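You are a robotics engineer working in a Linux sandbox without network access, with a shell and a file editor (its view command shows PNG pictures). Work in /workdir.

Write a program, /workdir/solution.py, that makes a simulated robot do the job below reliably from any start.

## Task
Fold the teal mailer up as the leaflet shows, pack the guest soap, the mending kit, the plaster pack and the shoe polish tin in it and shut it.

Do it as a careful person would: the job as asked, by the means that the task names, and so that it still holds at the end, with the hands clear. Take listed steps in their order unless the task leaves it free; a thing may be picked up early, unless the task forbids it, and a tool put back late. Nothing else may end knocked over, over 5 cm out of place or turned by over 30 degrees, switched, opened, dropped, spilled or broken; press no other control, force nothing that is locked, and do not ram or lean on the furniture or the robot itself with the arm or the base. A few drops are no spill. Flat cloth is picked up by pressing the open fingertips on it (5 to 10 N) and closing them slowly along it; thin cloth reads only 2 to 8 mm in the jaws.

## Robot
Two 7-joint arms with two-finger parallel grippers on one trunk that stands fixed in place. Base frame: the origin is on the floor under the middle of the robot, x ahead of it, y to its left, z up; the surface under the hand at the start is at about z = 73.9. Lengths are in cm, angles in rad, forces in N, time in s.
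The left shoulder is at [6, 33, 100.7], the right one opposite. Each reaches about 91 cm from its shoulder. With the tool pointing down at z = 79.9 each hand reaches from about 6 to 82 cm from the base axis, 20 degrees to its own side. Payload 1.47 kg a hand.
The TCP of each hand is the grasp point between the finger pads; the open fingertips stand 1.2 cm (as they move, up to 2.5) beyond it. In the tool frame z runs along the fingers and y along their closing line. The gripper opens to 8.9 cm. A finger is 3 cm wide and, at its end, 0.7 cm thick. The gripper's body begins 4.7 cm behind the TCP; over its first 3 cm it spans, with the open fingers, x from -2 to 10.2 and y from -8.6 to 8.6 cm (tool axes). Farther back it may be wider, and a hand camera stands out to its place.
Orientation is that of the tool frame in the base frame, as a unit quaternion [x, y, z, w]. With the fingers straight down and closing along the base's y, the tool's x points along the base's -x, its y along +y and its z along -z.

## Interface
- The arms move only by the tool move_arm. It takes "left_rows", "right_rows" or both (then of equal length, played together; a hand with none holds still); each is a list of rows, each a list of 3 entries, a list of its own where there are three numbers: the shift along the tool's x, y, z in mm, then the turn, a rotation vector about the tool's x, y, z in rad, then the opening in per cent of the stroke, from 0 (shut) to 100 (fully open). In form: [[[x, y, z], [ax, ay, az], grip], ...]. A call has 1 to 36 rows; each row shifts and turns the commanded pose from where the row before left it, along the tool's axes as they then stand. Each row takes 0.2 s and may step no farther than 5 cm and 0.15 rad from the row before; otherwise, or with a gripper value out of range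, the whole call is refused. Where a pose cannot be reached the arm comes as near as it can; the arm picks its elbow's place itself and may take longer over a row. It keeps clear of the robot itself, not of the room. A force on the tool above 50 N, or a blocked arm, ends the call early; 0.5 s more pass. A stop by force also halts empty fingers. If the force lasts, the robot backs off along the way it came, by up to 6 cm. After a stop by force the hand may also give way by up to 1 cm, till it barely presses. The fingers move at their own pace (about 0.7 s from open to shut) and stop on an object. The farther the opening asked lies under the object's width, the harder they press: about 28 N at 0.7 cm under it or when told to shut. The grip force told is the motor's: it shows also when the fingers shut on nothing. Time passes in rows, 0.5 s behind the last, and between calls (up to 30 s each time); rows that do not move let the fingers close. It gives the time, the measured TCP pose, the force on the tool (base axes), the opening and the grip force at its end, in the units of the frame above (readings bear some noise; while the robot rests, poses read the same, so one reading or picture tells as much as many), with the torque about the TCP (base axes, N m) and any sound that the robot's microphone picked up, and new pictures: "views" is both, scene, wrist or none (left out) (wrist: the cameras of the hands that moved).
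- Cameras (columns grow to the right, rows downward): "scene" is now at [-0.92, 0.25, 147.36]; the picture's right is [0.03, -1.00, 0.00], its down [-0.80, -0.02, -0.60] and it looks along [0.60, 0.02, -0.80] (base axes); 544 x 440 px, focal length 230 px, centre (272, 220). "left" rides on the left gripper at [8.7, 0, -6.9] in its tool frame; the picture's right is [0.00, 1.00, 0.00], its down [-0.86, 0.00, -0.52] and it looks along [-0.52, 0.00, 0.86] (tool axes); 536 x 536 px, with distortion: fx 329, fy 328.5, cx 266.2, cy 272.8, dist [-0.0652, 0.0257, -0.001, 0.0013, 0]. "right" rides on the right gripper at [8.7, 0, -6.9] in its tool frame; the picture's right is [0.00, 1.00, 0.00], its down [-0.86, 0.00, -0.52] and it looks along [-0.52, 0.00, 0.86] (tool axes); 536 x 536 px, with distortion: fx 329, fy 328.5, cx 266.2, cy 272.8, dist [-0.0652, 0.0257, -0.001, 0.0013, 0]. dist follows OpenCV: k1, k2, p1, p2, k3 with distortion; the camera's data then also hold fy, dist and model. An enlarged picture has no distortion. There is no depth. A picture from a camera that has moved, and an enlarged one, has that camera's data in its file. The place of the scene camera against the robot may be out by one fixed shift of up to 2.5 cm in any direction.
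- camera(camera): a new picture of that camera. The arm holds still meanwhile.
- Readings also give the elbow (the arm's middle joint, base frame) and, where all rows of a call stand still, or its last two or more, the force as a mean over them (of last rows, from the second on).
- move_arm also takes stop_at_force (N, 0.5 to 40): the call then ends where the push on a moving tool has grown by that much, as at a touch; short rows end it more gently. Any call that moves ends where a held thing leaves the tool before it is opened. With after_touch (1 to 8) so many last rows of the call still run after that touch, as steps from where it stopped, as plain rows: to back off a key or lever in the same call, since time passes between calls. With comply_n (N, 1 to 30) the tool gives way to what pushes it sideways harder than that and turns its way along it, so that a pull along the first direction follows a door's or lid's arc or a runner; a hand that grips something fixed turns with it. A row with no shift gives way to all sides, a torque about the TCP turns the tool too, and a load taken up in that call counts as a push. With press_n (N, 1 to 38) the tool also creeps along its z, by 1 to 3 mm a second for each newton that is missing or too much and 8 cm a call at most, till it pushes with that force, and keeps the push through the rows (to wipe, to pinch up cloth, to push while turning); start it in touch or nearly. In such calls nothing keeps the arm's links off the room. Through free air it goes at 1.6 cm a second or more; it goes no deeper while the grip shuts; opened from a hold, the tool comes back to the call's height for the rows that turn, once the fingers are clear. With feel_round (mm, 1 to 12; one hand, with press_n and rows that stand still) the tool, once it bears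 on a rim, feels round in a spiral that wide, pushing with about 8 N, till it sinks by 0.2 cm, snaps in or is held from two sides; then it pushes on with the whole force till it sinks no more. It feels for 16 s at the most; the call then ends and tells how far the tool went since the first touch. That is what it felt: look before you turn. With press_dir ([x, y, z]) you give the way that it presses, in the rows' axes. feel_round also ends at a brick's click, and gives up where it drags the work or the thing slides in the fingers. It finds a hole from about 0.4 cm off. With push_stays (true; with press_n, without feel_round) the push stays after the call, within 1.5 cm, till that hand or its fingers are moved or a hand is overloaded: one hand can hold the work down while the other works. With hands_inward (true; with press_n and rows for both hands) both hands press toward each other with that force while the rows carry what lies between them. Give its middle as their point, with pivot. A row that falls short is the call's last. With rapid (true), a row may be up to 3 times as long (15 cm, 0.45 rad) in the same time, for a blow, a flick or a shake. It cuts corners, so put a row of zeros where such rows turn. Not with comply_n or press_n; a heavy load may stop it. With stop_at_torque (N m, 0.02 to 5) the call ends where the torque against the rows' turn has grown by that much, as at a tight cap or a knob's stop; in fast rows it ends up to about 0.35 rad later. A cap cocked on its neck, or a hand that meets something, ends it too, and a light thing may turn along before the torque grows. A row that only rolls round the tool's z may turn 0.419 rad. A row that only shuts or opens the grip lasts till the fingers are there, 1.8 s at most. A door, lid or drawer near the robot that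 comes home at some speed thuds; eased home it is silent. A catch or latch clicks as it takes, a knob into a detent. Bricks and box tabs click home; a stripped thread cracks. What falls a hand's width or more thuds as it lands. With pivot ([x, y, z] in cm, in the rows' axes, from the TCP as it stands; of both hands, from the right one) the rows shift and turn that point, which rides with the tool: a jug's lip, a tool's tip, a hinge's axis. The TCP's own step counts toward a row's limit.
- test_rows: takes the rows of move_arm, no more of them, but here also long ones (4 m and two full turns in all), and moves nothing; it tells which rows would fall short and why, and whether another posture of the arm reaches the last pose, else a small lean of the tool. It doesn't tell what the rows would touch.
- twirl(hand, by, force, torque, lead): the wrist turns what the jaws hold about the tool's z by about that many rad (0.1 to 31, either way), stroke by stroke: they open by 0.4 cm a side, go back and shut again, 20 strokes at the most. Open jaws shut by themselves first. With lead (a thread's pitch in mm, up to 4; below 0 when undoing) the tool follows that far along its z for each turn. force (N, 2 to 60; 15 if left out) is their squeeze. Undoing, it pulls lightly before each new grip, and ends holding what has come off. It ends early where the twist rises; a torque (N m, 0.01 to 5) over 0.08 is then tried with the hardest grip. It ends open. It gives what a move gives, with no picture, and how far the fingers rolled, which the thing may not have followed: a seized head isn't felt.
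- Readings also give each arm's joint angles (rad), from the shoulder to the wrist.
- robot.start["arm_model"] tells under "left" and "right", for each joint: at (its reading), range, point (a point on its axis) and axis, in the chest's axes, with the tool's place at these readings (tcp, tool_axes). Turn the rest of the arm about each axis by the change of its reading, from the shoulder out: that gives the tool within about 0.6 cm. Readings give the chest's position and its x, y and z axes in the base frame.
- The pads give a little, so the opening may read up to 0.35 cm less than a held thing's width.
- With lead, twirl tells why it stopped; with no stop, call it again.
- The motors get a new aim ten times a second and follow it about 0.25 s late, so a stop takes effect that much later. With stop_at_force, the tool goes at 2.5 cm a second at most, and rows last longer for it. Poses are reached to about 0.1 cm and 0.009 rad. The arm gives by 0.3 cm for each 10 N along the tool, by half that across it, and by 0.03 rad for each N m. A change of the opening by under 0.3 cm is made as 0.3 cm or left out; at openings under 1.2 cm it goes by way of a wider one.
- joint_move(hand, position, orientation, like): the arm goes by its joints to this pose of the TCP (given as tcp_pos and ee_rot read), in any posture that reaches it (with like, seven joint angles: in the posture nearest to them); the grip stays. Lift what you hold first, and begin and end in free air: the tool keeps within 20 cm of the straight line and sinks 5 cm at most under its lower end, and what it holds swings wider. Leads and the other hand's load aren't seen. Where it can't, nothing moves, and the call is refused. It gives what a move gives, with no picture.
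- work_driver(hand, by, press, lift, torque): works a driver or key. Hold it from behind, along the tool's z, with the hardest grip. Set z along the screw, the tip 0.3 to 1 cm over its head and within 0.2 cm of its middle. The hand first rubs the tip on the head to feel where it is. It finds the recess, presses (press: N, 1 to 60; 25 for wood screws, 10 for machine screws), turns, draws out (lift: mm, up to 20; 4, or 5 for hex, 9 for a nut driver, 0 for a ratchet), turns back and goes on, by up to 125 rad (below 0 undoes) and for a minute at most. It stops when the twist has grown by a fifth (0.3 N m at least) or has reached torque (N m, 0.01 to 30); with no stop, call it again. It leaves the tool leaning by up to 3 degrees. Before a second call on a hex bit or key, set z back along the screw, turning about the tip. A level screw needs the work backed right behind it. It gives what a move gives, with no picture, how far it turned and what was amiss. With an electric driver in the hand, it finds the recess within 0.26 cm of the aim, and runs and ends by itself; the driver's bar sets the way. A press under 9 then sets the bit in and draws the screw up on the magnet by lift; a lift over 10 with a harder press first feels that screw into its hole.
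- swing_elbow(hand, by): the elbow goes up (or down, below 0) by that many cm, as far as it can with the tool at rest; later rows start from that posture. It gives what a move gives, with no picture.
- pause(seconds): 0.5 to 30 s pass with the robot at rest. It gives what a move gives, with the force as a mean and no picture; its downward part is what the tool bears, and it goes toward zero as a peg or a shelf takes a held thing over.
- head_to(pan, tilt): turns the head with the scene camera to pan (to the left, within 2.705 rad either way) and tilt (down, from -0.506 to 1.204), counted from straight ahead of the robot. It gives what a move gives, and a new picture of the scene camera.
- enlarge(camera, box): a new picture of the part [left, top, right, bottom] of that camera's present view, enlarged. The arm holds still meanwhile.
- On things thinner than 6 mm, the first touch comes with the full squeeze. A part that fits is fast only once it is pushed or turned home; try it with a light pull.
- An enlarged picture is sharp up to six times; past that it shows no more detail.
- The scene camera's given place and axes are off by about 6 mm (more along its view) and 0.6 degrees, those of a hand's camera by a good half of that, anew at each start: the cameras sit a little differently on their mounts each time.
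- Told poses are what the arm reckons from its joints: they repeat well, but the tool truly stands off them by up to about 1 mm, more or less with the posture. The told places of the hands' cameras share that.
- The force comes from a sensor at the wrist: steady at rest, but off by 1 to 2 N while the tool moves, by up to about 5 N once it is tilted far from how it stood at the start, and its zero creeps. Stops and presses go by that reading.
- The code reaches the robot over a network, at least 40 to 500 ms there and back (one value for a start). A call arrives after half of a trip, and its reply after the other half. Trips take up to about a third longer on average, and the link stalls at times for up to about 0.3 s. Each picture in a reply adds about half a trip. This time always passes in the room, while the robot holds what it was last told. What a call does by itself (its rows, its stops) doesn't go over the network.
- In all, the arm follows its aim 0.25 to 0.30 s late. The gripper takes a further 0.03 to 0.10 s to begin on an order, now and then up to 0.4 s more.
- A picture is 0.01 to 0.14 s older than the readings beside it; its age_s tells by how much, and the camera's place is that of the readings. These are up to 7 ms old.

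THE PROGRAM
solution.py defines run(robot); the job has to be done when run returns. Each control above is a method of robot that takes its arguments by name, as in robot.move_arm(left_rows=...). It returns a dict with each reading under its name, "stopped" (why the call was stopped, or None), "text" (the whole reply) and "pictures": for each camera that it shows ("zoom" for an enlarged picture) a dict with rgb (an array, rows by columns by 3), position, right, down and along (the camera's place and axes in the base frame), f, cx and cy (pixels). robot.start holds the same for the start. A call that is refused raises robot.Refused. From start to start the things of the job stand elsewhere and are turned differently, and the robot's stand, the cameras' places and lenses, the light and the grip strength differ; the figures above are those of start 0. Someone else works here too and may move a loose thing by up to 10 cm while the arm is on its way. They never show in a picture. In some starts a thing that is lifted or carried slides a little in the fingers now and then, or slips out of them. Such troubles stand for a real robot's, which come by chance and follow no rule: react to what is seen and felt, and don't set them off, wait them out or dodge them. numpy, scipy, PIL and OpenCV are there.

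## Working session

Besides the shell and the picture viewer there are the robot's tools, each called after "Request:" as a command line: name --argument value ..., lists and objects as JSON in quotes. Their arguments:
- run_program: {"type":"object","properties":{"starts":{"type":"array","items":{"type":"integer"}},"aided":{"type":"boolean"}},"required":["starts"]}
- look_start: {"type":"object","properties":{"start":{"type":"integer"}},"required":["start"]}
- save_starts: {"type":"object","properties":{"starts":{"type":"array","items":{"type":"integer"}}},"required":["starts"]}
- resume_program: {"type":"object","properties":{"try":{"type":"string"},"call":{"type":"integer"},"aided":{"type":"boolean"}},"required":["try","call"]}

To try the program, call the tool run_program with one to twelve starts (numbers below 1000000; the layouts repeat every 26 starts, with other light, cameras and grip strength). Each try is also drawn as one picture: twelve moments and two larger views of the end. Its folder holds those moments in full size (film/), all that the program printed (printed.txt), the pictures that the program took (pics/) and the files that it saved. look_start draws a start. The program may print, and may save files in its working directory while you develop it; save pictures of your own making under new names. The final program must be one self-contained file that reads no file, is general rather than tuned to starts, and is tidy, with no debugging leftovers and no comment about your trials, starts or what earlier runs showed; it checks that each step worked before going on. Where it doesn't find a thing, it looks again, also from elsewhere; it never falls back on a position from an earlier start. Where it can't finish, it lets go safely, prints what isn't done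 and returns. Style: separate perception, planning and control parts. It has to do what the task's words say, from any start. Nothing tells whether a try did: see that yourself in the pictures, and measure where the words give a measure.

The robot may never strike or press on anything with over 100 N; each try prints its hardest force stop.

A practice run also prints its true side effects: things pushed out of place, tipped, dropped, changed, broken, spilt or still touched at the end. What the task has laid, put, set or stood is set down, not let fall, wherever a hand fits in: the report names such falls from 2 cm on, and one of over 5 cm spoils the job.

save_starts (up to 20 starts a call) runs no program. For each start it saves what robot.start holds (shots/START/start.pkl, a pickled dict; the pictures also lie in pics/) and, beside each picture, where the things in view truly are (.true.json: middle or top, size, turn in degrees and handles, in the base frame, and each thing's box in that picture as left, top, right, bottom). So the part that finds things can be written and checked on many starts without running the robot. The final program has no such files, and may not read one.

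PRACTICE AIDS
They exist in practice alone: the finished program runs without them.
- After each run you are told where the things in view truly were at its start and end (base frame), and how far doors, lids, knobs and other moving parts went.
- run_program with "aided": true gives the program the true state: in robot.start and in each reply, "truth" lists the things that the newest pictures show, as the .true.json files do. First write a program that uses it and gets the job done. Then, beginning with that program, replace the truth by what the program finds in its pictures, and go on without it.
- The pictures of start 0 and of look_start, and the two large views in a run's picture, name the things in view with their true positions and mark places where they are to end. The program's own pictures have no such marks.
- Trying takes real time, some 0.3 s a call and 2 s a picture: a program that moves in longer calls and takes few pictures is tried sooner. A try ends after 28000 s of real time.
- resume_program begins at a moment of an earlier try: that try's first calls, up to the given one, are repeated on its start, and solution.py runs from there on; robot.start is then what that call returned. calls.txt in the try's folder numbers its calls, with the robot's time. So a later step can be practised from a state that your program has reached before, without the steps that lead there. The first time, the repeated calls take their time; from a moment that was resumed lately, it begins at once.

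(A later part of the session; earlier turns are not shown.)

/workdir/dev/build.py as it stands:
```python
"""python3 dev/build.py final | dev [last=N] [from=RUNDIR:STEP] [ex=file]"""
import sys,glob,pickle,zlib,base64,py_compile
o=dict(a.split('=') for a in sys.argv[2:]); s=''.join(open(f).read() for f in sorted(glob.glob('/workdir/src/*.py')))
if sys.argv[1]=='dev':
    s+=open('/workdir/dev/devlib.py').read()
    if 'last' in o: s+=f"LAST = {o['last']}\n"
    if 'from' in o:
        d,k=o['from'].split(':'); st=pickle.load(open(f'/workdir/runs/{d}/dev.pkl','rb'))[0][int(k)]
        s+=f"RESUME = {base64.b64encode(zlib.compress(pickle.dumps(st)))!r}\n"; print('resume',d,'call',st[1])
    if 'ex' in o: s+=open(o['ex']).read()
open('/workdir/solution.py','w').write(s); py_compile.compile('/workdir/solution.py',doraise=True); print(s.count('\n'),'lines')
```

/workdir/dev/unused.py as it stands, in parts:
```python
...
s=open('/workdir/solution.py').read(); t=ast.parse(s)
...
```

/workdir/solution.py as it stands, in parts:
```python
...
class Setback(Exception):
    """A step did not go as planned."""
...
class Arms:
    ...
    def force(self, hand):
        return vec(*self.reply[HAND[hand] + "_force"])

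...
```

```bash
cd /workdir && sed -n 420,700p src/50_job.py; cat src/60_run.py
```

```text
        self._seat()
        self._take(-hand, front_grip, 4)
        self._note({"front": 84})
        self.arms.go(-hand, front_grip(self.mailer, -hand))
        for ear in EARS:
            self._fold_ear(hand, ear)
        self._note({"front": 80})
        self._unpinch(-hand)
        self.look("back", hand=hand)
        self.rest()
        view = self.look()
        if min(flap_angle(view, self.mailer, (ear, hand)) for ear in EARS) < 50:
            raise Setback("an ear has not stayed folded in")

    def _fold_ear(self, hand, ear):
        """Folds an ear right over, from where it springs back to square."""
        arms, away = self.arms, self.mailer.site.on(hand).direction
        arms.go(hand, ear_push(self.mailer, hand, ear, -10, 1.3).shifted(away(0, 9, 8)))
        if ear == "back ear":
            self.look("back", hand=hand)
        push = partial(ear_push, self.mailer, hand, ear)
        arms.go(hand, push(-10, 1.3).shifted(away(0, 4, 1)), push(-10, 1.3))
        arms.go(hand, *map(push, (*range(-10, 171, 15), 177)), pace=STEADY)
        arms.go(hand, *map(push, (150, 120, 90, 70)), pace=2)
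        self._note({(ear, hand): 88})
        arms.go(hand, arms.pose[hand].shifted(away(0, 6, 4)))

    def _raise_side(self, hand):
        """The other hand, which holds the mailer, rolls it a little, so that a fingertip fits under the side flap."""
        arms, mailer, site = self.arms, self.mailer, self.mailer.site.on(hand)
        hold, under = arms.pose[-hand], under_side(site, hand)
        arms.together({hand: [under.shifted(site.direction(0, 4, 6)), under.shifted(site.direction(0, 3, 0))],
                       -hand: [hold.turned(site.point(0, -9.6, 0), site.direction(hand, 0, 0), 7)]})
        arms.go(hand, under, side_push(mailer, hand, 12, 0), pace=STEADY)
        arms.together({hand: [side_push(mailer, hand, 25)], -hand: [hold]}, pace=SLOW)
        self._note(side_folds(hand, 22, 14))
        if not self.locked:
            self._confirm_back_wall()
        arms.go(hand, *(side_push(mailer, hand, angle) for angle in range(30, 91, 10)), pace=STEADY)
        arms.go(hand, *(top_push(mailer, hand, angle) for angle in (0, 20, 40, 55)),
                *(side_roll(mailer, hand, *roll) for roll in ROLLS[:2]), pace=SLOW)
        self._note(side_folds(hand, 50, 65))

    def _confirm_back_wall(self):
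        seen, match, _ = self._sight_mailer(states=({"back": 87}, {"back": 60}))
        if match > 0.7 and seen.folds["back"] < 73:
            raise Setback("the back wall's ear has slipped from the jaws")

    def _roll_side(self, hand):
        """Raises the side wall and rolls its inner half over the ears."""
        arms, mailer, over = self.arms, self.mailer, partial(over_side_wall, self.mailer.site, hand)
        half_rolled = mailer.folds.get(("top", hand), 0) + mailer.folds.get(("inner", hand), 0) > 50
        if half_rolled:
            arms.go(hand, side_lift(mailer, hand, 75).backed(6), side_lift(mailer, hand, 48).backed(4))
            self._approach(hand, *(side_lift(mailer, hand, angle) for angle in range(48, 91, 7)))
        else:
            self._raise_side(hand)
        arms.go(hand, *(side_roll(mailer, hand, *roll) for roll in ROLLS[4 if half_rolled else 2:]), pace=SLOW)
        if arms.force(hand)[2] > 8 and not half_rolled:
            raise Setback("an ear is in the side wall's way")
        arms.go(hand, over(8.55, 3.2, 2.4), over(8.3, 1.4, 2.9), pace=0.4)

    def _click_home(self, hand, depth):
        """Squeezes the rolled wall, draws it out as the jaws ease, so its tabs find their slots, and presses it."""
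        arms, over = self.arms, partial(over_side_wall, self.mailer.site, hand)
        arms.go(hand, over(8.75, 1.5, 2.0), over(9.25, 1.8, 1.0), *[over(9.27, 1.8)] * 3, pace=0.12)
        if not arms.holds(hand):
            raise Setback("the side wall has not rolled over")
        arms.go(hand, over(9.5, 1.8), *[over(9.85, 1.6, 1.5)] * 5, over(9.85, 0.9, 1.5), over(9.3, 0.9, 1.5), pace=0.1)
        arms.go(hand, *[over(9.4, 1.3, 2.2)] * 2, over(9.4, 8, 2.2), over(9.05, 8), over(9.05, 7.2))
        arms.go(hand, over(9.05, depth), pace=0.3)
        arms.go(hand, over(9.05, 9), pace=STEADY)
        return "click" in arms.heard

    def lock_side(self, hand):
        """The other hand holds its own side meanwhile: the locked wall, or else the two ears, drawn down."""
        if hand not in self.locked:
            self._seat()
            if self.locked:
                self._take(-hand, side_grip, 3, 9)
            else:
                self._hold_walls_up(hand)
            for depth in (5.3, 5.0):
                self._roll_side(hand)
                if self._click_home(hand, depth):
                    break
            else:
                raise Setback("the side wall did not click home")
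            self.arms.heard = ""
            self.locked.add(hand)
            self._note({"front": 90, "back": 90, **side_folds(hand, 90, 180)})
            self._unpinch(-hand)
            self.arms.together({side: [self.mailer.site.on(side).pose((-5, 20, 17), (-4, 0, -165))] for side in HAND})
        self.rest()
        self.look("lid")

    def _draw_ears(self, hand):
        """The arm gives under the walls' spring, so the draw goes by where the hand is measured to be.

        Too little leaves the ears in the side wall's way, and too much brings the front wall under it.
        """
        grip = self.arms.pose[hand]
        for draw in np.arange(1.0, 2.05, 0.2):
            self.arms.go(hand, grip.shifted(-UP * draw), pace=0.25)
            if grip.tip[2] - self.arms.measured(hand).tip[2] > 0.72:
                break
        self.arms.go(hand, grip.shifted(-UP * 0.95), pace=0.25)

    def _hold_walls_up(self, hand):
        """This hand lifts the back wall by a wing till the other can take both ears."""
        arms = self.arms
        arms.go(hand, self.mailer.site.on(hand).pose((8, 26, 16), (0, 50, 0), 5))
        self._take(hand, wing_grip, 5, 6, ("back",))
        sagging = self.mailer.folds
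        arms.go(hand, *(wing_grip(self.mailer.refolded({"back": back}), hand) for back in (70, 85)), pace=STEADY)
        self._note({"front": 79, "back": 80, "lid": -7})
        self._take(-hand, ears_grip, 4, 9)
        self._note(sagging)
        self._unpinch(hand, 4)
        arms.go(hand, *(self.mailer.site.on(hand).pose((1, 27, 16), (0, 35, heading)) for heading in (-60, -125)))
        self._draw_ears(-hand)

    def fold_tuck_and_wings(self, hand):
        arms = self.arms
        self._seat()
        self._take(-hand, front_grip, 4)
        arms.go(hand, self.mailer.site.on(hand).pose((2, 26, 22), (0, 40, 60)))
        self._take(hand, tuck_grip, 6, 9, ("lid", "tuck"))
        self._note({"lid": -12})
        angles = np.linspace(self.mailer.folds.get("tuck", 0), 112, 9)
        arms.go(hand, *(tuck_grip(self.mailer.refolded({"tuck": angle}), hand) for angle in angles), pace=SLOW)
        arms.go(hand, *(tuck_grip(self.mailer.refolded({"tuck": angle}), hand) for angle in (95, 75, 56)), pace=STEADY)
        self._note({"tuck": 56})
        self._unpinch(-hand)
        arms.go(-hand, self.mailer.site.on(-hand).pose((-7, 22, 12), (0, 10, 0)))
        self._fold_wing(-hand)
        self._pinch(-hand, tuck_grip(self.mailer, -hand), 2.5, 9)
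        self._unpinch(hand, 2, 9)
        self._fold_wing(hand)
        self._unpinch(-hand, 2, 9)
        arms.together({side: [self.mailer.site.on(side).pose((2, 26, 22), (0, 40, 60))] for side in HAND})
        self.rest()
        if self._wing_is_out("lid", "tuck"):
            raise Setback("a wing has not stayed folded in")

    def _wing_is_out(self, *creases):
        view = self.look(*creases)
        return wing_sticks_out(view, self.mailer)

    def _fold_wing(self, hand):
        """Folds a wing in and squeezes it flat on the lid, so that it springs back no further than square.

        A single finger gives way when it is pushed on its back, so the shut jaws break the crease first.
        """
        arms, away = self.arms, self.mailer.site.on(hand).direction
        bend, push = (partial(wing_push, self.mailer, hand, opening) for opening in (0.0, 5.0))
        arms.go(hand, *(bend(0, 1.5).shifted(away(0, v, z)) for v, z in ((10, 6), (4, 0), (0, 0))))
        arms.go(hand, *map(bend, (*range(0, 141, 14), 110, 85, 60)), push(60), pace=SLOW)
        arms.go(hand, *map(push, range(75, 166, 15)), *[wing_squeeze(self.mailer, hand)] * 3, pace=SLOW)
        squeezed = arms.measured(hand).width
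        arms.go(hand, *map(push, (150, 120, 90, 70)), pace=STEADY)
        arms.go(hand, arms.pose[hand].shifted(away(0, 6, 4)))
        if not 0.5 < squeezed < 1.3:
            raise Setback("a wing has not folded in")
        self._note({("wing", hand): 88})

    # ---- Packing and shutting ----

    def pack(self, good):
        if good in self.packed:
            return
        arms, slot = self.arms, free_slot(self.places[good], self.packed.values())
        choose = partial(packing_grip, obstacles=self._obstacles(good), slot=slot)
        if choose(good, self.places[good]) is None:
            self._set_aside(good, yard(self.mailer.site))
        grip, _ = self._pick(good, choose)
        hand, held, site = grip.hand, arms.pose[grip.hand], self.mailer.site
        down = slot_pose(site, good, slot, hand).opened(held.width)
        self._confirm_place()
        arms.go(hand, *way_in(site, hand, held, down), pace=2.5, carrying=True)
        self._set_down(hand, down.backed(2.5), down.shifted(UP * 1.9), down.shifted(-UP * 0.2))
        if arms.pose[hand].tip[2] - down.tip[2] > 3.5:
            arms.go(hand, *way_in(site, hand, held, down)[::-1], pace=2.5, carrying=True)
            raise Setback(f"the {good.name} does not go into the mailer")
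        self.packed[good] = slot_spot(good, slot)
        self._release(hand, grip.span + 0.7)
        arms.go(hand, *(pose.opened(grip.span) for pose in way_in(site, hand, held, down)[:2:-1]))
        self._withdraw(hand)
        self.rest()

    def _settle_inside(self, good):
        """Draws a good that has fallen into the mailer out of the way of tuck, wings and goods. False if none has."""
        for drags_left in (3, 2, 1, 0):
            cells = self._look_inside()
            if not len(cells):
                return False
            way = way_to_slot(good, cells, self.packed.values())
            if np.linalg.norm(way) < 0.5 or not drags_left:
                break
            self._drag(cells.mean(axis=0), way)
        self.packed[good] = vec(*cells.mean(axis=0), CARD)
        return True

    def _look_inside(self):
        self.look()
        over = top_view(self.mailer.site, LEFT)
        self.arms.go(LEFT, beside(over, self.mailer.site, LEFT), over)
        view = self.eyes.wrist(LEFT)
        self._withdraw(LEFT)
        self.rest()
        return stray_in(view, self.mailer.site, self.packed)

    def _drag(self, spot, way):
        """The fingertips draw a good over the mailer's floor while the other hand holds the front wall."""
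        arms, hand = self.arms, LEFT if spot[1] > 0 else RIGHT
        self._take(-hand, leaning_front_grip, 3)
        start, end = drag_poses(self.mailer.site, hand, spot, way)
        arms.go(hand, beside(start.backed(8), self.mailer.site, hand), start.backed(8), start.backed(5.5))
        if arms.go(hand, start.backed(-0.8), pace=0.2, stop_at_force=4):
            sunk = UP * (arms.pose[hand].tip[2] - start.tip[2] - 0.15)
            arms.go(hand, start.shifted(sunk), end.shifted(sunk), pace=0.15, stop_at_force=15)
        arms.go(hand, arms.pose[hand].backed(7), pace=STEADY)
        self._withdraw(hand)
        self._unpinch(-hand)
        self.rest()

    def shut(self):
        hand = LEFT if self.bench.yaw > 1 else RIGHT
        if self._lid_angle(hand) < 62:
            if self._wing_is_out():
                self.rest()
                self.fold_tuck_and_wings(LEFT)
            self._swing_lid(hand)
            if self._lid_angle(hand) < 62:
                raise Setback("the tuck has not gone in")
        self._press_lid(hand)
        if self._lid_angle(hand) < 78:
            raise Setback("the lid has not stayed shut")
        self.rest()
        if self._wing_is_out():
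            raise Setback("a wing is caught outside")

    def _lid_angle(self, hand):
        self.arms.together({hand: [side_view(self.mailer.site, hand)], -hand: [rest_pose(-hand, self.bench)]})
        self.look(hand=hand, states=LID_STATES)
        return self.mailer.folds["lid"]

    def _swing_lid(self, hand):
        """The open jaws bend the tuck in and take the lid down, while the other hand backs the mailer."""
        arms, start = self.arms, self.mailer.folds["lid"] - 2
        if start < 3:
            self._seat()
        site, away = self.mailer.site, self.mailer.site.on(-hand).direction
        stop, first = back_stop(self.mailer, -hand), lid_push(site, hand, start, 50, 3.6)
        arms.together({-hand: [stop.shifted(away(2, 14, 7)), stop.shifted(away(1.5, 0, 0))],
                       hand: [first.shifted(away(0, -14, 6)), first.shifted(UP * 3)]})
        self._confirm_place()
        arms.together({-hand: [stop], hand: [first]}, pace=STEADY)
        self._approach(hand, *(lid_push(site, hand, max(lid, start), *tuck) for lid, *tuck in LID_SWING), newtons=22)
        arms.go(hand, *(lid_press(site, hand, *stage) for stage in LID_LANDING), pace=0.25, stop_at_force=15)
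        self._note({"lid": 75, "tuck": 100})
        self._unpinch(hand, 7.5, 6)
        arms.go(-hand, stop.shifted(away(2, 2, 0)), stop.shifted(away(2, 12, 8)))

    def _press_lid(self, hand):
        """Presses the lid home at its front and feels that it is level with the walls."""
        arms, above = self.arms, self.mailer.site.on(hand).pose((-3.2, 0, 12.5), (0, 0, 90))
        arms.go(hand, above.shifted(UP * 3), above)
        self._confirm_place()
        felt = (arms.go(hand, above.shifted(-UP * 6.7), pace=0.2, stop_at_force=13)
                or arms.go(hand, above.shifted(-UP * 7.6), pace=0.08, stop_at_force=4))
        height = self.mailer.site.local(arms.measured(hand).tip)[2]
        arms.go(hand, above.shifted(UP * 3), pace=STEADY)
        if not felt:
            raise Setback("the lid is not felt on the mailer")
        if height > 6.9:
            raise Setback("something holds the lid up")


def steps_of(job):
    return [("finding the mailer and the goods", job.survey),
            ("laying the blank ready", job.lay_ready),
            ("folding the front wall", job.fold_front_wall, FRONT_STATES),
            ("folding the back wall", job.fold_back_wall, BACK_STATES),
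            ("folding the right ears", partial(job.fold_ears, RIGHT)),
            ("folding the left ears", partial(job.fold_ears, LEFT)),
            ("locking the left wall", partial(job.lock_side, LEFT), side_states(LEFT)),
            ("locking the right wall", partial(job.lock_side, RIGHT), side_states(RIGHT)),
            ("folding the tuck and the wings", partial(job.fold_tuck_and_wings, LEFT), LID_STATES),
            *((f"packing the {good.name}", partial(job.pack, good)) for good in GOODS),
            ("shutting the lid", job.shut, LID_STATES)]


def run(robot):
    job = Job(robot)
    steps = steps_of(job)
    for index, (_, *step) in enumerate(steps):
        if not job.attempt(*step):
            print("Not done:", ", ".join(name for name, *_ in steps[index:]))
            return
    print("The mailer is folded, packed and shut.")
```

```bash
cd /workdir && cat dev/locks.py; python3 dev/locks.py 061_start144 061_start137 060_start124 | cut -c1-700
```

```text
import sys,glob,re
for run in sys.argv[1:]:
  for d in sorted(glob.glob(f'/workdir/runs/{run}*')):
    out={}
    for l in open(d+'/trace.txt'):
        m=re.match(r'(\d+) s([67]) move (_lock_side|_roll\w*|_click_home|_raise_side)',l)
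        if not m: continue
        h='l' if m[2]=='6' else 'r'; g=lambda n:(re.search(r' '+n+r'=(-?\d+)',l) or [0,'?'])[1]
        f=re.search(h+r'F(\S+)w(\S+)',l)
        out[h]=out.get(h,f'@{m[1]}')+f" [{f[1]} w{float(f[2]):.1f} {g(h+'OUT')}/{g(h+'TOP')}/{g(h+'IN')}{' CLICK'*l.split('##')[0].count(' click')}]"
    for h,s in out.items(): print(d.split('/')[-1],h,s[:int(420)])
061_start144 l @165 [0,1,0 w0.0 ?/?/?] [-1,3,4 w0.0 4/2/2] [0,1,-1 w0.0 21/8/7] [1,1,0 w0.0 87/7/6] [-1,0,2 w6.0 91/70/11] [0,0,1 w2.5 89/94/43] [-1,1,4 w2.5 89/94/43] [0,1,2 w2.9 89/94/64] [-1,0,0 w1.0 90/71/109] [0,0,0 w1.6 90/80/99 CLICK CLICK] [0,0,0 w0.0 90/80/99] [-7,3,23 w0.0 90/94/86] [1,0,0 w0.0 90/93/86]
061_start144 r @190 [0,0,0 w0.0 ?/?/?] [0,-1,2 w0.0 3/?/?] [0,0,-1 w0.0 21/8/7] [-1,-1,0 w0.0 85/7/6] [0,-1,2 w6.1 90/67/11] [-1,0,3 w2.5 88/98/42] [-2,-1,3 w2.5 89/98/41] [-1,-2,3 w2.9 90/98/59] [0,0,0 w0.9 90/72/108] [-1,0,0 w1.5 90/81/99 CLICK CLICK] [0,0,0 w0.0 90/81/99] [-9,-6,25 w0.0 90/94/86] [-1,0,0 w0.0 90/93/86]
061_start137 l @168 [0,0,1 w0.0 ?/?/?] [0,4,4 w0.0 4/2/?] [0,1,0 w0.0 21/8/7] [0,0,1 w0.0 ?/?/?] [-1,3,3 w0.0 6/?/?] [0,0,0 w0.0 24/7/6] [0,1,1 w0.0 87/6/6] [0,0,3 w6.0 90/67/11] [0,0,1 w2.5 89/96/38] [0,0,5 w2.4 90/97/40] [1,-1,2 w2.8 89/97/62] [0,0,-1 w0.9 90/72/108] [0,0,0 w1.5 90/81/99 CLICK CLICK] [0,0,0 w0.0 90/81/99] [-8,5,24 w0.0 90/94/86] [0,0,0 w0.0 90/93/86]
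061_start137 r @230 [0,1,0 w0.0 ?/?/?] [0,0,2 w0.0 4/2/?] [0,0,-2 w0.0 21/8/7] [1,0,0 w0.0 86/7/6] [0,1,2 w6.0 90/69/11] [0,1,1 w2.6 88/98/37] [2,1,3 w2.5 88/98/38] [1,-1,0 w2.8 89/98/61] [1,0,-2 w0.9 90/72/108] [0,1,0 w1.4 90/81/98 CLICK CLICK] [0,1,0 w0.0 90/81/98] [-7,-3,23 w0.0 90/94/86] [0,1,0 w0.0 90/93/86]
060_start124 l @179 [2,-1,-1 w0.0 ?/?/?] [1,3,1 w0.0 4/2/2] [2,0,-2 w0.0 22/8/7] [1,0,-2 w0.0 87/6/6] [1,1,2 w6.1 90/61/14] [-1,4,10 w2.5 90/52/85] [-2,2,9 w3.5 89/41/110] [1,-4,-1 w3.0 90/41/114] [2,-1,-1 w3.6 50/32/65] [0,1,2 w2.4 88/50/96] [-1,2,2 w2.8 89/54/106] [0,1,-3 w0.9 90/58/121] [0,0,-1 w1.6 90/57/118] [0,1,0 w0.0 52/35/79] [-7,6,28 w0.0 53/34/86] [0,1,0 w0.0 51/32/71] [2,-1,-1 w3.6 51/32/71] [1,2,2 w2.6 88/47/98] [1,1,0
```

```bash
cd /workdir && python3 - <<'E'
p='src/50_job.py'; s=open(p).read()
old='''        if arms.force(hand)[2] > 8 and not half_rolled:
            raise Setback("an ear is in the side wall's way")
'''
assert old in s
open(p,'w').write(s.replace(old,''))
E
python3 dev/build.py final; python3 dev/unused.py; awk 'length>120' solution.py; wc -l solution.py; python3 -m pyflakes solution.py 2>&1 | head; grep -n "open(\|truth\|trace\|pickle\|imwrite\|print(" solution.py; head -40 solution.py; cp solution.py old/solution_062.py; rm -rf /tmp/src_bak9; cp -r src /tmp/src_bak9
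```

```text
2105 lines
undefined set()
2105 solution.py
python3.13: No module named pyflakes
137:        return apart(self.tip, other.tip) < 2.5 and np.trace(self.rot @ other.rot.T) > 2.6
479:    def trace(self, view, mailer):
494:        self.trace(view, mailer)
542:            outline.trace(view, build(values))
575:            outline.trace(view, blank)
1418:                print("Setback:", setback)
2103:            print("Not done:", ", ".join(name for name, *_ in steps[index:]))
2105:    print("The mailer is folded, packed and shut.")
"""Folds the teal mailer, packs four small goods in it and shuts it.

Lengths are in cm and angles in degrees unless a name says otherwise. The mailer's own frame has its
origin on the table under the middle of its floor, u toward the lid, v to the left and z up.
"""
import re
from contextlib import suppress
from dataclasses import dataclass, replace
from functools import partial
from itertools import product

import cv2
import numpy as np
from scipy import ndimage
from scipy.optimize import least_squares
from scipy.spatial.transform import Rotation

# ======================================================================================================
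# Geometry: the mailer, the hands and frames on the table
# ======================================================================================================

LEFT, RIGHT = 1, -1
HAND = {LEFT: "left", RIGHT: "right"}
UP = np.array([0.0, 0.0, 1.0])
SHOULDER = {hand: np.array([6.0, 33.0 * hand, 100.7]) for hand in HAND}
CARD = 0.3


def vec(*values):
    return np.array(values, float)


def unit(v):
    return np.asarray(v, float) / np.linalg.norm(v)


def turn(axis, degrees):
    return cv2.Rodrigues(np.asarray(axis, float) * np.radians(degrees))[0]
```

Request:
run_program --starts '[125,126,127,128,129,150,130,131,132,133,134,135]'

```text
start 125: the program ran to its end; ended at 848 s after 363 calls; force stops 0; side effects: none; picture: runs/062_start125/film.png
truly, at the start (base frame, cm): teal mailer middle [55.9, -9.3, 73.2], turned 74.0 degrees; guest soap middle [62.8, 20.2, 74.0], turned -110.0 degrees; teal mailer inside top [55.5, -9.2, 73.4], turned 74.0 degrees; mending kit middle [47.6, 23.9, 73.9], turned 64.0 degrees; plaster pack middle [57.5, -35.8, 73.9], turned -136.0 degrees; shoe polish tin middle [50.7, -44.5, 73.9], turned 103.0 degrees; teal mailer left inner wall middle [50.5, -27.9, 73.2], turned to 0.0 degrees (shut 90.0, open 0.0); teal mailer right lid wing middle [42.7, 5.6, 73.2], turned to 0.0 degrees (shut 90.0, open 0.0); teal mailer left wall top middle [51.4, -24.7, 73.2], turned to 0.0 degrees (shut 90.0, open 0.0); teal mailer right back ear middle [51.1, 4.2, 73.2], turned to 0.0 degrees (shut 90.0, open 0.0); teal mailer left outer wall middle [52.4, -21.4, 73.2], turned to -0.0 degrees (shut 90.0, open 0.0); teal mailer left back ear middle [44.7, -18.1, 73.2], turned to 0.0 degrees (shut 90.0, open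 0.0); teal mailer right inner wall middle [61.3, 9.3, 73.2], turned to 0.0 degrees (shut 90.0, open 0.0); teal mailer right wall top middle [60.3, 6.1, 73.2], turned to 0.0 degrees (shut 90.0, open 0.0); teal mailer left lid wing middle [36.8, -14.9, 73.2], turned to 0.0 degrees (shut 90.0, open 0.0); teal mailer left front ear middle [60.7, -22.7, 73.2], turned to -0.0 degrees (shut 90.0, open 0.0)
truly, at the end (base frame, cm): teal mailer middle [48.1, 0.1, 73.2], turned -88.0 degrees; mending kit middle [46.0, 4.0, 74.2], turned -88.0 degrees; teal mailer left wall top middle [47.9, 9.4, 79.3], turned to 92.2 degrees (shut 90.0, open 0.0); teal mailer right wall top middle [48.4, -9.1, 79.3], turned to 92.9 degrees (shut 90.0, open 0.0); teal mailer left outer wall middle [47.8, 9.7, 76.3], turned to 89.6 degrees (shut 90.0, open 0.0); teal mailer right outer wall middle [48.4, -9.5, 76.3], turned to 89.6 degrees (shut 90.0, open 0.0); teal mailer left inner wall middle [47.9, 9.0, 76.3], turned to 87.1 degrees (shut 90.0, open 0.0); teal mailer right inner wall middle [48.4, -8.8, 76.3], turned to 86.5 degrees (shut 90.0, open 0.0); teal mailer left lid wing middle [48.0, 8.5, 76.9], turned to 91.3 degrees (shut 90.0, open 0.0); teal mailer right lid wing middle [48.5, -8.3, 76.9], turned to 90.9 degrees (shut 90.0, open 0.0)
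truly, parts that move: teal mailer left inner wall turns from 90 (shut) to 0 (open) degrees: 0 at the start, 0 to 108.8 on the way, 87.1 at the end; teal mailer right lid wing turns from 90 (shut) to 0 (open) degrees: 0 at the start, -6 to 172 on the way, 90.9 at the end; teal mailer left wall top turns from 90 (shut) to 0 (open) degrees: 0 at the start, 0 to 99.4 on the way, 92.2 at the end; teal mailer right back ear turns from 90 (shut) to 0 (open) degrees: 0 at the start, -1.1 to 158 on the way, 89.5 at the end; teal mailer left outer wall turns from 90 (shut) to 0 (open) degrees: -0 at the start, -0 to 90.4 on the way, 89.6 at the end; teal mailer left back ear turns from 90 (shut) to 0 (open) degrees: 0 at the start, -1.2 to 163.2 on the way, 89.5 at the end; teal mailer right inner wall turns from 90 (shut) to 0 (open) degrees: 0 at the start, 0 to 109.5 on the way, 86.5 at the end; teal mailer right wall top turns from 90 (shut) to 0 (open) degrees: 0 at the start, 0 to 99 on the way, 92.9 at the end
The mailer is folded, packed and shut.

start 126: the program ran to its end; ended at 812 s after 347 calls; force stops 0; side effects: none; picture: runs/062_start126/film.png
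truly, at the start (base frame, cm): teal mailer middle [51.4, 0.5, 74.0], turned 15.0 degrees; guest soap middle [59.0, 29.3, 74.7], turned 0.0 degrees; teal mailer inside top [51.3, 0.8, 74.1], turned 15.0 degrees; mending kit middle [45.4, 37.2, 74.7], turned -91.0 degrees; plaster pack middle [53.0, -29.5, 74.7], turned -152.0 degrees; shoe polish tin middle [43.6, -42.5, 74.7], turned -144.0 degrees; teal mailer left front ear middle [42.3, -10.5, 74.0], turned to -0.0 degrees (shut 90.0, open 0.0); teal mailer left lid wing middle [36.9, 14.0, 74.0], turned to 0.0 degrees (shut 90.0, open 0.0); teal mailer left back ear middle [38.1, 5.6, 74.0], turned to 0.0 degrees (shut 90.0, open 0.0); teal mailer front wall middle [53.5, -7.7, 74.0], turned to 0.0 degrees (shut 90.0, open 0.0); teal mailer lid middle [47.2, 16.7, 74.0], turned to -0.0 degrees (shut 90.0, open 0.0); teal mailer left outer wall middle [39.2, -2.7, 74.0], turned to -0.0 degrees (shut 90.0, open 0.0); teal mailer left wall top middle [35.9, -3.6, 74.0], turned to -0.0 degrees (shut 90.0, open 0.0); teal mailer back wall middle [49.3, 8.7, 74.0], turned to -0.0 degrees (shut 90.0, open 0.0); teal mailer left inner wall middle [32.7, -4.4, 74.0], turned to -0.0 degrees (shut 90.0, open 0.0); teal mailer tuck flap middle [45.2, 24.3, 74.0], turned to -0.0 degrees (shut 90.0, open 0.0)
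truly, at the end (base frame, cm): mending kit middle [47.5, 4.4, 75.0], turned 91.0 degrees; teal mailer left wall top middle [49.4, 9.6, 80.1], turned to 91.9 degrees (shut 90.0, open 0.0); teal mailer right wall top middle [49.7, -8.9, 80.0], turned to 92.2 degrees (shut 90.0, open 0.0); teal mailer left outer wall middle [49.4, 10.0, 77.0], turned to 89.6 degrees (shut 90.0, open 0.0); teal mailer right outer wall middle [49.7, -9.2, 77.0], turned to 89.6 degrees (shut 90.0, open 0.0); teal mailer left inner wall middle [49.4, 9.2, 77.0], turned to 87.4 degrees (shut 90.0, open 0.0); teal mailer left lid wing middle [49.6, 8.8, 77.6], turned to 91.4 degrees (shut 90.0, open 0.0); teal mailer right inner wall middle [49.7, -8.5, 77.0], turned to 87.1 degrees (shut 90.0, open 0.0); teal mailer right lid wing middle [49.8, -8.0, 77.6], turned to 91.4 degrees (shut 90.0, open 0.0)
truly, parts that move: teal mailer left front ear turns from 90 (shut) to 0 (open) degrees: -0 at the start, -34.6 to 167.9 on the way, 89.5 at the end; teal mailer left lid wing turns from 90 (shut) to 0 (open) degrees: 0 at the start, -1.2 to 172 on the way, 91.4 at the end; teal mailer left back ear turns from 90 (shut) to 0 (open) degrees: 0 at the start, -1.1 to 166.2 on the way, 89.5 at the end; teal mailer front wall turns from 90 (shut) to 0 (open) degrees: 0 at the start, 0 to 149.4 on the way, 89.3 at the end; teal mailer lid turns from 90 (shut) to 0 (open) degrees: -0 at the start, -25.7 to 91.5 on the way, 91.5 at the end; teal mailer left outer wall turns from 90 (shut) to 0 (open) degrees: -0 at the start, -0 to 90.4 on the way, 89.6 at the end; teal mailer left wall top turns from 90 (shut) to 0 (open) degrees: -0 at the start, -0 to 99 on the way, 91.9 at the end; teal mailer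 back wall turns from 90 (shut) to 0 (open) degrees: -0 at the start, -0.3 to 91.3 on the way, 91 at the end
The mailer is folded, packed and shut.

start 127: the program ran to its end; ended at 794 s after 330 calls; force stops 0; side effects: none; picture: runs/062_start127/film.png
truly, at the start (base frame, cm): teal mailer middle [54.7, -4.7, 74.8], turned -101.0 degrees; guest soap middle [51.5, 32.2, 75.6], turned -75.0 degrees; teal mailer inside top [55.1, -4.8, 75.0], turned -101.0 degrees; mending kit middle [65.2, 21.2, 75.5], turned -85.0 degrees; plaster pack middle [66.2, -27.6, 75.5], turned -46.0 degrees; shoe polish tin middle [51.0, -34.5, 75.5], turned 109.0 degrees; teal mailer right inner wall middle [51.1, -23.8, 74.8], turned to 0.0 degrees (shut 90.0, open 0.0); teal mailer right wall top middle [51.7, -20.5, 74.8], turned to 0.0 degrees (shut 90.0, open 0.0); teal mailer right outer wall middle [52.3, -17.2, 74.8], turned to -0.0 degrees (shut 90.0, open 0.0); teal mailer left front ear middle [48.7, 8.2, 74.8], turned to -0.0 degrees (shut 90.0, open 0.0); teal mailer right back ear middle [60.7, -17.7, 74.8], turned to 0.0 degrees (shut 90.0, open 0.0); teal mailer right front ear middle [44.4, -14.6, 74.8], turned to -0.0 degrees (shut 90.0, open 0.0); teal mailer left wall top middle [57.7, 11.0, 74.8], turned to 0.0 degrees (shut 90.0, open 0.0); teal mailer left inner wall middle [58.3, 14.3, 74.8], turned to 0.0 degrees (shut 90.0, open 0.0); teal mailer left outer wall middle [57.1, 7.7, 74.8], turned to -0.0 degrees (shut 90.0, open 0.0); teal mailer right lid wing middle [69.2, -18.4, 74.8], turned to 0.0 degrees (shut 90.0, open 0.0)
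truly, at the end (base frame, cm): mending kit middle [48.7, 4.1, 75.8], turned -90.0 degrees; teal mailer left wall top middle [50.8, 9.4, 80.9], turned to 91.7 degrees (shut 90.0, open 0.0); teal mailer right wall top middle [51.1, -9.1, 80.9], turned to 91.7 degrees (shut 90.0, open 0.0); teal mailer left outer wall middle [50.8, 9.7, 77.9], turned to 89.6 degrees (shut 90.0, open 0.0); teal mailer right outer wall middle [51.1, -9.5, 77.9], turned to 89.6 degrees (shut 90.0, open 0.0); teal mailer left inner wall middle [50.8, 9.0, 77.9], turned to 87.6 degrees (shut 90.0, open 0.0); teal mailer left lid wing middle [50.9, 8.5, 78.4], turned to 91.8 degrees (shut 90.0, open 0.0); teal mailer right inner wall middle [51.1, -8.8, 77.9], turned to 87.6 degrees (shut 90.0, open 0.0); teal mailer right lid wing middle [51.2, -8.3, 78.4], turned to 91.0 degrees (shut 90.0, open 0.0)
truly, parts that move: teal mailer right inner wall turns from 90 (shut) to 0 (open) degrees: 0 at the start, 0 to 107.9 on the way, 87.6 at the end; teal mailer right wall top turns from 90 (shut) to 0 (open) degrees: 0 at the start, 0 to 98.3 on the way, 91.7 at the end; teal mailer right outer wall turns from 90 (shut) to 0 (open) degrees: -0 at the start, -0 to 90.4 on the way, 89.6 at the end; teal mailer left front ear turns from 90 (shut) to 0 (open) degrees: -0 at the start, -28.1 to 172 on the way, 89.5 at the end; teal mailer right back ear turns from 90 (shut) to 0 (open) degrees: 0 at the start, -1 to 161.7 on the way, 89.5 at the end; teal mailer right front ear turns from 90 (shut) to 0 (open) degrees: -0 at the start, -28.1 to 172 on the way, 89.5 at the end; teal mailer left wall top turns from 90 (shut) to 0 (open) degrees: 0 at the start, 0 to 95.8 on the way, 91.7 at the end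; teal mailer left inner wall turns from 90 (shut) to 0 (open) degrees: 0 at the start, 0 to 109.2 on the way, 87.6 at the end
The mailer is folded, packed and shut.

start 128: the program ran to its end; ended at 140 s after 66 calls; force stops 0; side effects: none; picture: runs/062_start128/film.png
truly, at the start (base frame, cm): teal mailer middle [62.5, 4.5, 74.4], turned 74.0 degrees; guest soap middle [60.7, 40.1, 75.1], turned -38.0 degrees; teal mailer inside top [62.1, 4.6, 74.5], turned 74.0 degrees; mending kit middle [50.5, 27.3, 75.1], turned -7.0 degrees; plaster pack middle [59.2, -36.3, 75.1], turned 29.0 degrees; shoe polish tin middle [69.4, -35.5, 75.1], turned 156.0 degrees; teal mailer tuck flap middle [38.7, 11.1, 74.4], turned to -0.0 degrees (shut 90.0, open 0.0); teal mailer lid middle [46.4, 8.9, 74.4], turned to -0.0 degrees (shut 90.0, open 0.0); teal mailer right lid wing middle [49.2, 19.3, 74.4], turned to 0.0 degrees (shut 90.0, open 0.0); teal mailer back wall middle [54.3, 6.7, 74.4], turned to -0.0 degrees (shut 90.0, open 0.0); teal mailer right back ear middle [57.6, 17.9, 74.4], turned to 0.0 degrees (shut 90.0, open 0.0); teal mailer left lid wing middle [43.5, -1.3, 74.4], turned to 0.0 degrees (shut 90.0, open 0.0); teal mailer left back ear middle [51.4, -4.5, 74.4], turned to 0.0 degrees (shut 90.0, open 0.0); teal mailer right outer wall middle [65.9, 16.7, 74.4], turned to -0.0 degrees (shut 90.0, open 0.0); teal mailer right wall top middle [66.8, 19.9, 74.4], turned to 0.0 degrees (shut 90.0, open 0.0); teal mailer right inner wall middle [67.7, 23.1, 74.4], turned to 0.0 degrees (shut 90.0, open 0.0)
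truly, at the end (base frame, cm): teal mailer middle [53.3, -0.8, 74.4], turned -9.0 degrees; guest soap middle [60.7, 40.1, 75.1], turned -38.0 degrees; teal mailer inside top [53.4, -0.4, 74.6], turned -9.0 degrees; mending kit middle [49.8, 35.9, 75.1], turned -7.0 degrees; plaster pack middle [59.2, -36.3, 75.1], turned 29.0 degrees; shoe polish tin middle [69.4, -35.5, 75.1], turned 156.0 degrees; teal mailer tuck flap middle [57.2, 23.6, 74.4], turned to 0.0 degrees (shut 90.0, open 0.0); teal mailer left lid wing middle [45.4, 17.5, 74.4], turned to 0.0 degrees (shut 90.0, open 0.0); teal mailer lid middle [56.0, 15.8, 74.4], turned to -0.0 degrees (shut 90.0, open 0.0); teal mailer right lid wing middle [66.5, 14.1, 74.4], turned to 0.0 degrees (shut 90.0, open 0.0); teal mailer front wall middle [52.0, -9.1, 74.4], turned to 0.0 degrees (shut 90.0, open 0.0); teal mailer left back ear middle [43.2, 9.3, 74.4], turned to 0.0 degrees (shut 90.0, open 0.0); teal mailer right front ear middle [63.5, -10.8, 74.4], turned to 0.0 degrees (shut 90.0, open 0.0); teal mailer back wall middle [54.7, 7.6, 74.4], turned to 0.0 degrees (shut 90.0, open 0.0)
truly, parts that move: teal mailer tuck flap turns from 90 (shut) to 0 (open) degrees: -0 at the start, -0 to -0 on the way, 0 at the end; teal mailer lid turns from 90 (shut) to 0 (open) degrees: -0 at the start, -0 to -0 on the way, -0 at the end; teal mailer right lid wing turns from 90 (shut) to 0 (open) degrees: 0 at the start, 0 to 0 on the way, 0 at the end; teal mailer back wall turns from 90 (shut) to 0 (open) degrees: -0 at the start, -0 to -0 on the way, 0 at the end; teal mailer right back ear turns from 90 (shut) to 0 (open) degrees: 0 at the start, 0 to 0 on the way, 0 at the end; teal mailer left lid wing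 turns from 90 (shut) to 0 (open) degrees: 0 at the start, 0 to 0 on the way, 0 at the end; teal mailer left back ear turns from 90 (shut) to 0 (open) degrees: 0 at the start, 0 to 0 on the way, 0 at the end; teal mailer right outer wall turns from 90 (shut) to 0 (open) degrees: -0 at the start, -0 to -0 on the way, 0 at the end
Setback: something holds the blank back
Setback: the mailer does not look as it should
Setback: the mailer does not look as it should
Setback: the mailer does not look as it should
Setback: the mailer does not look as it should
Not done: laying the blank ready, folding the front wall, folding the back wall, folding the right ears, folding the left ears, locking the left wall, locking the right wall, folding the tuck and the wings, packing the guest soap, packing the mending kit, packing the plaster pack, packing the shoe polish tin, shutting the lid

start 129: the program ran to its end; ended at 750 s after 323 calls; force stops 0; side effects: none; picture: runs/062_start129/film.png
truly, at the start (base frame, cm): teal mailer middle [45.7, 0.7, 74.2], turned -73.0 degrees; guest soap middle [59.7, 34.0, 75.0], turned -8.0 degrees; teal mailer inside top [46.1, 0.9, 74.4], turned -73.0 degrees; mending kit middle [41.3, 35.1, 74.9], turned 144.0 degrees; plaster pack middle [60.8, -45.4, 74.9], turned 101.0 degrees; shoe polish tin middle [63.7, -15.8, 74.9], turned -57.0 degrees; teal mailer right front ear middle [41.2, -12.8, 74.2], turned to -0.0 degrees (shut 90.0, open 0.0); teal mailer right wall top middle [50.5, -14.6, 74.2], turned to 0.0 degrees (shut 90.0, open 0.0); teal mailer right outer wall middle [49.5, -11.3, 74.2], turned to -0.0 degrees (shut 90.0, open 0.0); teal mailer right inner wall middle [51.5, -17.8, 74.2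], turned to 0.0 degrees (shut 90.0, open 0.0); teal mailer left wall top middle [41.0, 16.1, 74.2], turned to 0.0 degrees (shut 90.0, open 0.0); teal mailer left outer wall middle [42.0, 12.8, 74.2], turned to -0.0 degrees (shut 90.0, open 0.0); teal mailer left inner wall middle [40.0, 19.2, 74.2], turned to 0.0 degrees (shut 90.0, open 0.0); teal mailer left back ear middle [50.2, 14.3, 74.2], turned to 0.0 degrees (shut 90.0, open 0.0); teal mailer left front ear middle [34.3, 9.4, 74.2], turned to -0.0 degrees (shut 90.0, open 0.0); teal mailer front wall middle [37.7, -1.8, 74.2], turned to 0.0 degrees (shut 90.0, open 0.0)
truly, at the end (base frame, cm): mending kit middle [46.8, 3.9, 75.2], turned 91.0 degrees; teal mailer left wall top middle [48.5, 9.5, 80.3], turned to 92.1 degrees (shut 90.0, open 0.0); teal mailer right wall top middle [48.5, -9.1, 80.3], turned to 92.9 degrees (shut 90.0, open 0.0); teal mailer left outer wall middle [48.5, 9.8, 77.3], turned to 89.6 degrees (shut 90.0, open 0.0); teal mailer right outer wall middle [48.5, -9.4, 77.3], turned to 89.6 degrees (shut 90.0, open 0.0); teal mailer left inner wall middle [48.5, 9.1, 77.3], turned to 87.3 degrees (shut 90.0, open 0.0); teal mailer left lid wing middle [48.6, 8.6, 77.8], turned to 91.1 degrees (shut 90.0, open 0.0); teal mailer right inner wall middle [48.5, -8.7, 77.3], turned to 86.4 degrees (shut 90.0, open 0.0); teal mailer right lid wing middle [48.6, -8.2, 77.8], turned to 91.2 degrees (shut 90.0, open 0.0)
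truly, parts that move: teal mailer right front ear turns from 90 (shut) to 0 (open) degrees: -0 at the start, -31.5 to 171.8 on the way, 89.5 at the end; teal mailer right wall top turns from 90 (shut) to 0 (open) degrees: 0 at the start, 0 to 98.5 on the way, 92.9 at the end; teal mailer right outer wall turns from 90 (shut) to 0 (open) degrees: -0 at the start, -0 to 90.4 on the way, 89.6 at the end; teal mailer right inner wall turns from 90 (shut) to 0 (open) degrees: 0 at the start, 0 to 107.3 on the way, 86.4 at the end; teal mailer left wall top turns from 90 (shut) to 0 (open) degrees: 0 at the start, 0 to 98.4 on the way, 92.1 at the end; teal mailer left outer wall turns from 90 (shut) to 0 (open) degrees: -0 at the start, -0 to 90.4 on the way, 89.6 at the end; teal mailer left inner wall turns from 90 (shut) to 0 (open) degrees: 0 at the start, 0 to 107.5 on the way, 87.3 at the end; teal mailer left back ear turns from 90 (shut) to 0 (open) degrees: 0 at the start, -1.1 to 164 on the way, 89.5 at the end
The mailer is folded, packed and shut.

start 150: the program ran to its end; ended at 772 s after 350 calls; force stops 0; side effects: none; picture: runs/062_start150/film.png
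truly, at the start (base frame, cm): teal mailer middle [50.7, 6.5, 73.2], turned -169.0 degrees; guest soap middle [44.1, 24.3, 73.9], turned -40.0 degrees; teal mailer inside top [50.8, 6.1, 73.3], turned -169.0 degrees; mending kit middle [47.4, 44.3, 73.9], turned -10.0 degrees; plaster pack middle [61.6, -27.1, 73.9], turned 52.0 degrees; shoe polish tin middle [44.8, -28.8, 73.9], turned 126.0 degrees; teal mailer tuck flap middle [55.6, -17.7, 73.2], turned to -0.0 degrees (shut 90.0, open 0.0); teal mailer lid middle [54.0, -9.9, 73.2], turned to -0.0 degrees (shut 90.0, open 0.0); teal mailer right lid wing middle [43.6, -12.1, 73.2], turned to 0.0 degrees (shut 90.0, open 0.0); teal mailer left lid wing middle [64.5, -7.8, 73.2], turned to 0.0 degrees (shut 90.0, open 0.0); teal mailer back wall middle [52.4, -1.8, 73.2], turned to -0.0 degrees (shut 90.0, open 0.0); teal mailer front wall middle [49.0, 14.8, 73.2], turned to 0.0 degrees (shut 90.0, open 0.0); teal mailer right back ear middle [41.0, -3.9, 73.2], turned to 0.0 degrees (shut 90.0, open 0.0); teal mailer right front ear middle [37.7, 12.4, 73.2], turned to -0.0 degrees (shut 90.0, open 0.0); teal mailer left front ear middle [60.5, 16.9, 73.2], turned to -0.0 degrees (shut 90.0, open 0.0); teal mailer left back ear middle [63.7, 0.7, 73.2], turned to 0.0 degrees (shut 90.0, open 0.0)
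truly, at the end (base frame, cm): teal mailer middle [49.3, -0.1, 73.2], turned -90.0 degrees; mending kit middle [47.3, 4.0, 74.2], turned -91.0 degrees; teal mailer right wall top middle [49.2, -9.4, 79.3], turned to 92.8 degrees (shut 90.0, open 0.0); teal mailer left wall top middle [49.3, 9.1, 79.3], turned to 91.7 degrees (shut 90.0, open 0.0); teal mailer right outer wall middle [49.2, -9.7, 76.3], turned to 89.6 degrees (shut 90.0, open 0.0); teal mailer left outer wall middle [49.3, 9.5, 76.3], turned to 89.6 degrees (shut 90.0, open 0.0); teal mailer right inner wall middle [49.2, -9.0, 76.3], turned to 86.5 degrees (shut 90.0, open 0.0); teal mailer right lid wing middle [49.3, -8.6, 76.8], turned to 90.6 degrees (shut 90.0, open 0.0); teal mailer left inner wall middle [49.3, 8.7, 76.3], turned to 87.6 degrees (shut 90.0, open 0.0); teal mailer left lid wing middle [49.4, 8.3, 76.8], turned to 90.7 degrees (shut 90.0, open 0.0)
truly, parts that move: teal mailer tuck flap turns from 90 (shut) to 0 (open) degrees: -0 at the start, -0.9 to 113.8 on the way, 88.1 at the end; teal mailer lid turns from 90 (shut) to 0 (open) degrees: -0 at the start, -31.2 to 91.5 on the way, 91.5 at the end; teal mailer right lid wing turns from 90 (shut) to 0 (open) degrees: 0 at the start, -5.3 to 172 on the way, 90.6 at the end; teal mailer left lid wing turns from 90 (shut) to 0 (open) degrees: 0 at the start, -1.1 to 172 on the way, 90.7 at the end; teal mailer back wall turns from 90 (shut) to 0 (open) degrees: -0 at the start, -0.4 to 91.3 on the way, 91 at the end; teal mailer front wall turns from 90 (shut) to 0 (open) degrees: 0 at the start, 0 to 148.1 on the way, 89.3 at the end; teal mailer right back ear turns from 90 (shut) to 0 (open) degrees: 0 at the start, -1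 to 161.1 on the way, 89.5 at the end; teal mailer right front ear turns from 90 (shut) to 0 (open) degrees: -0 at the start, -29.8 to 172 on the way, 89.5 at the end
The mailer is folded, packed and shut.

start 130: the program ran to its end; ended at 751 s after 327 calls; force stops 0; side effects: none; picture: runs/062_start130/film.png
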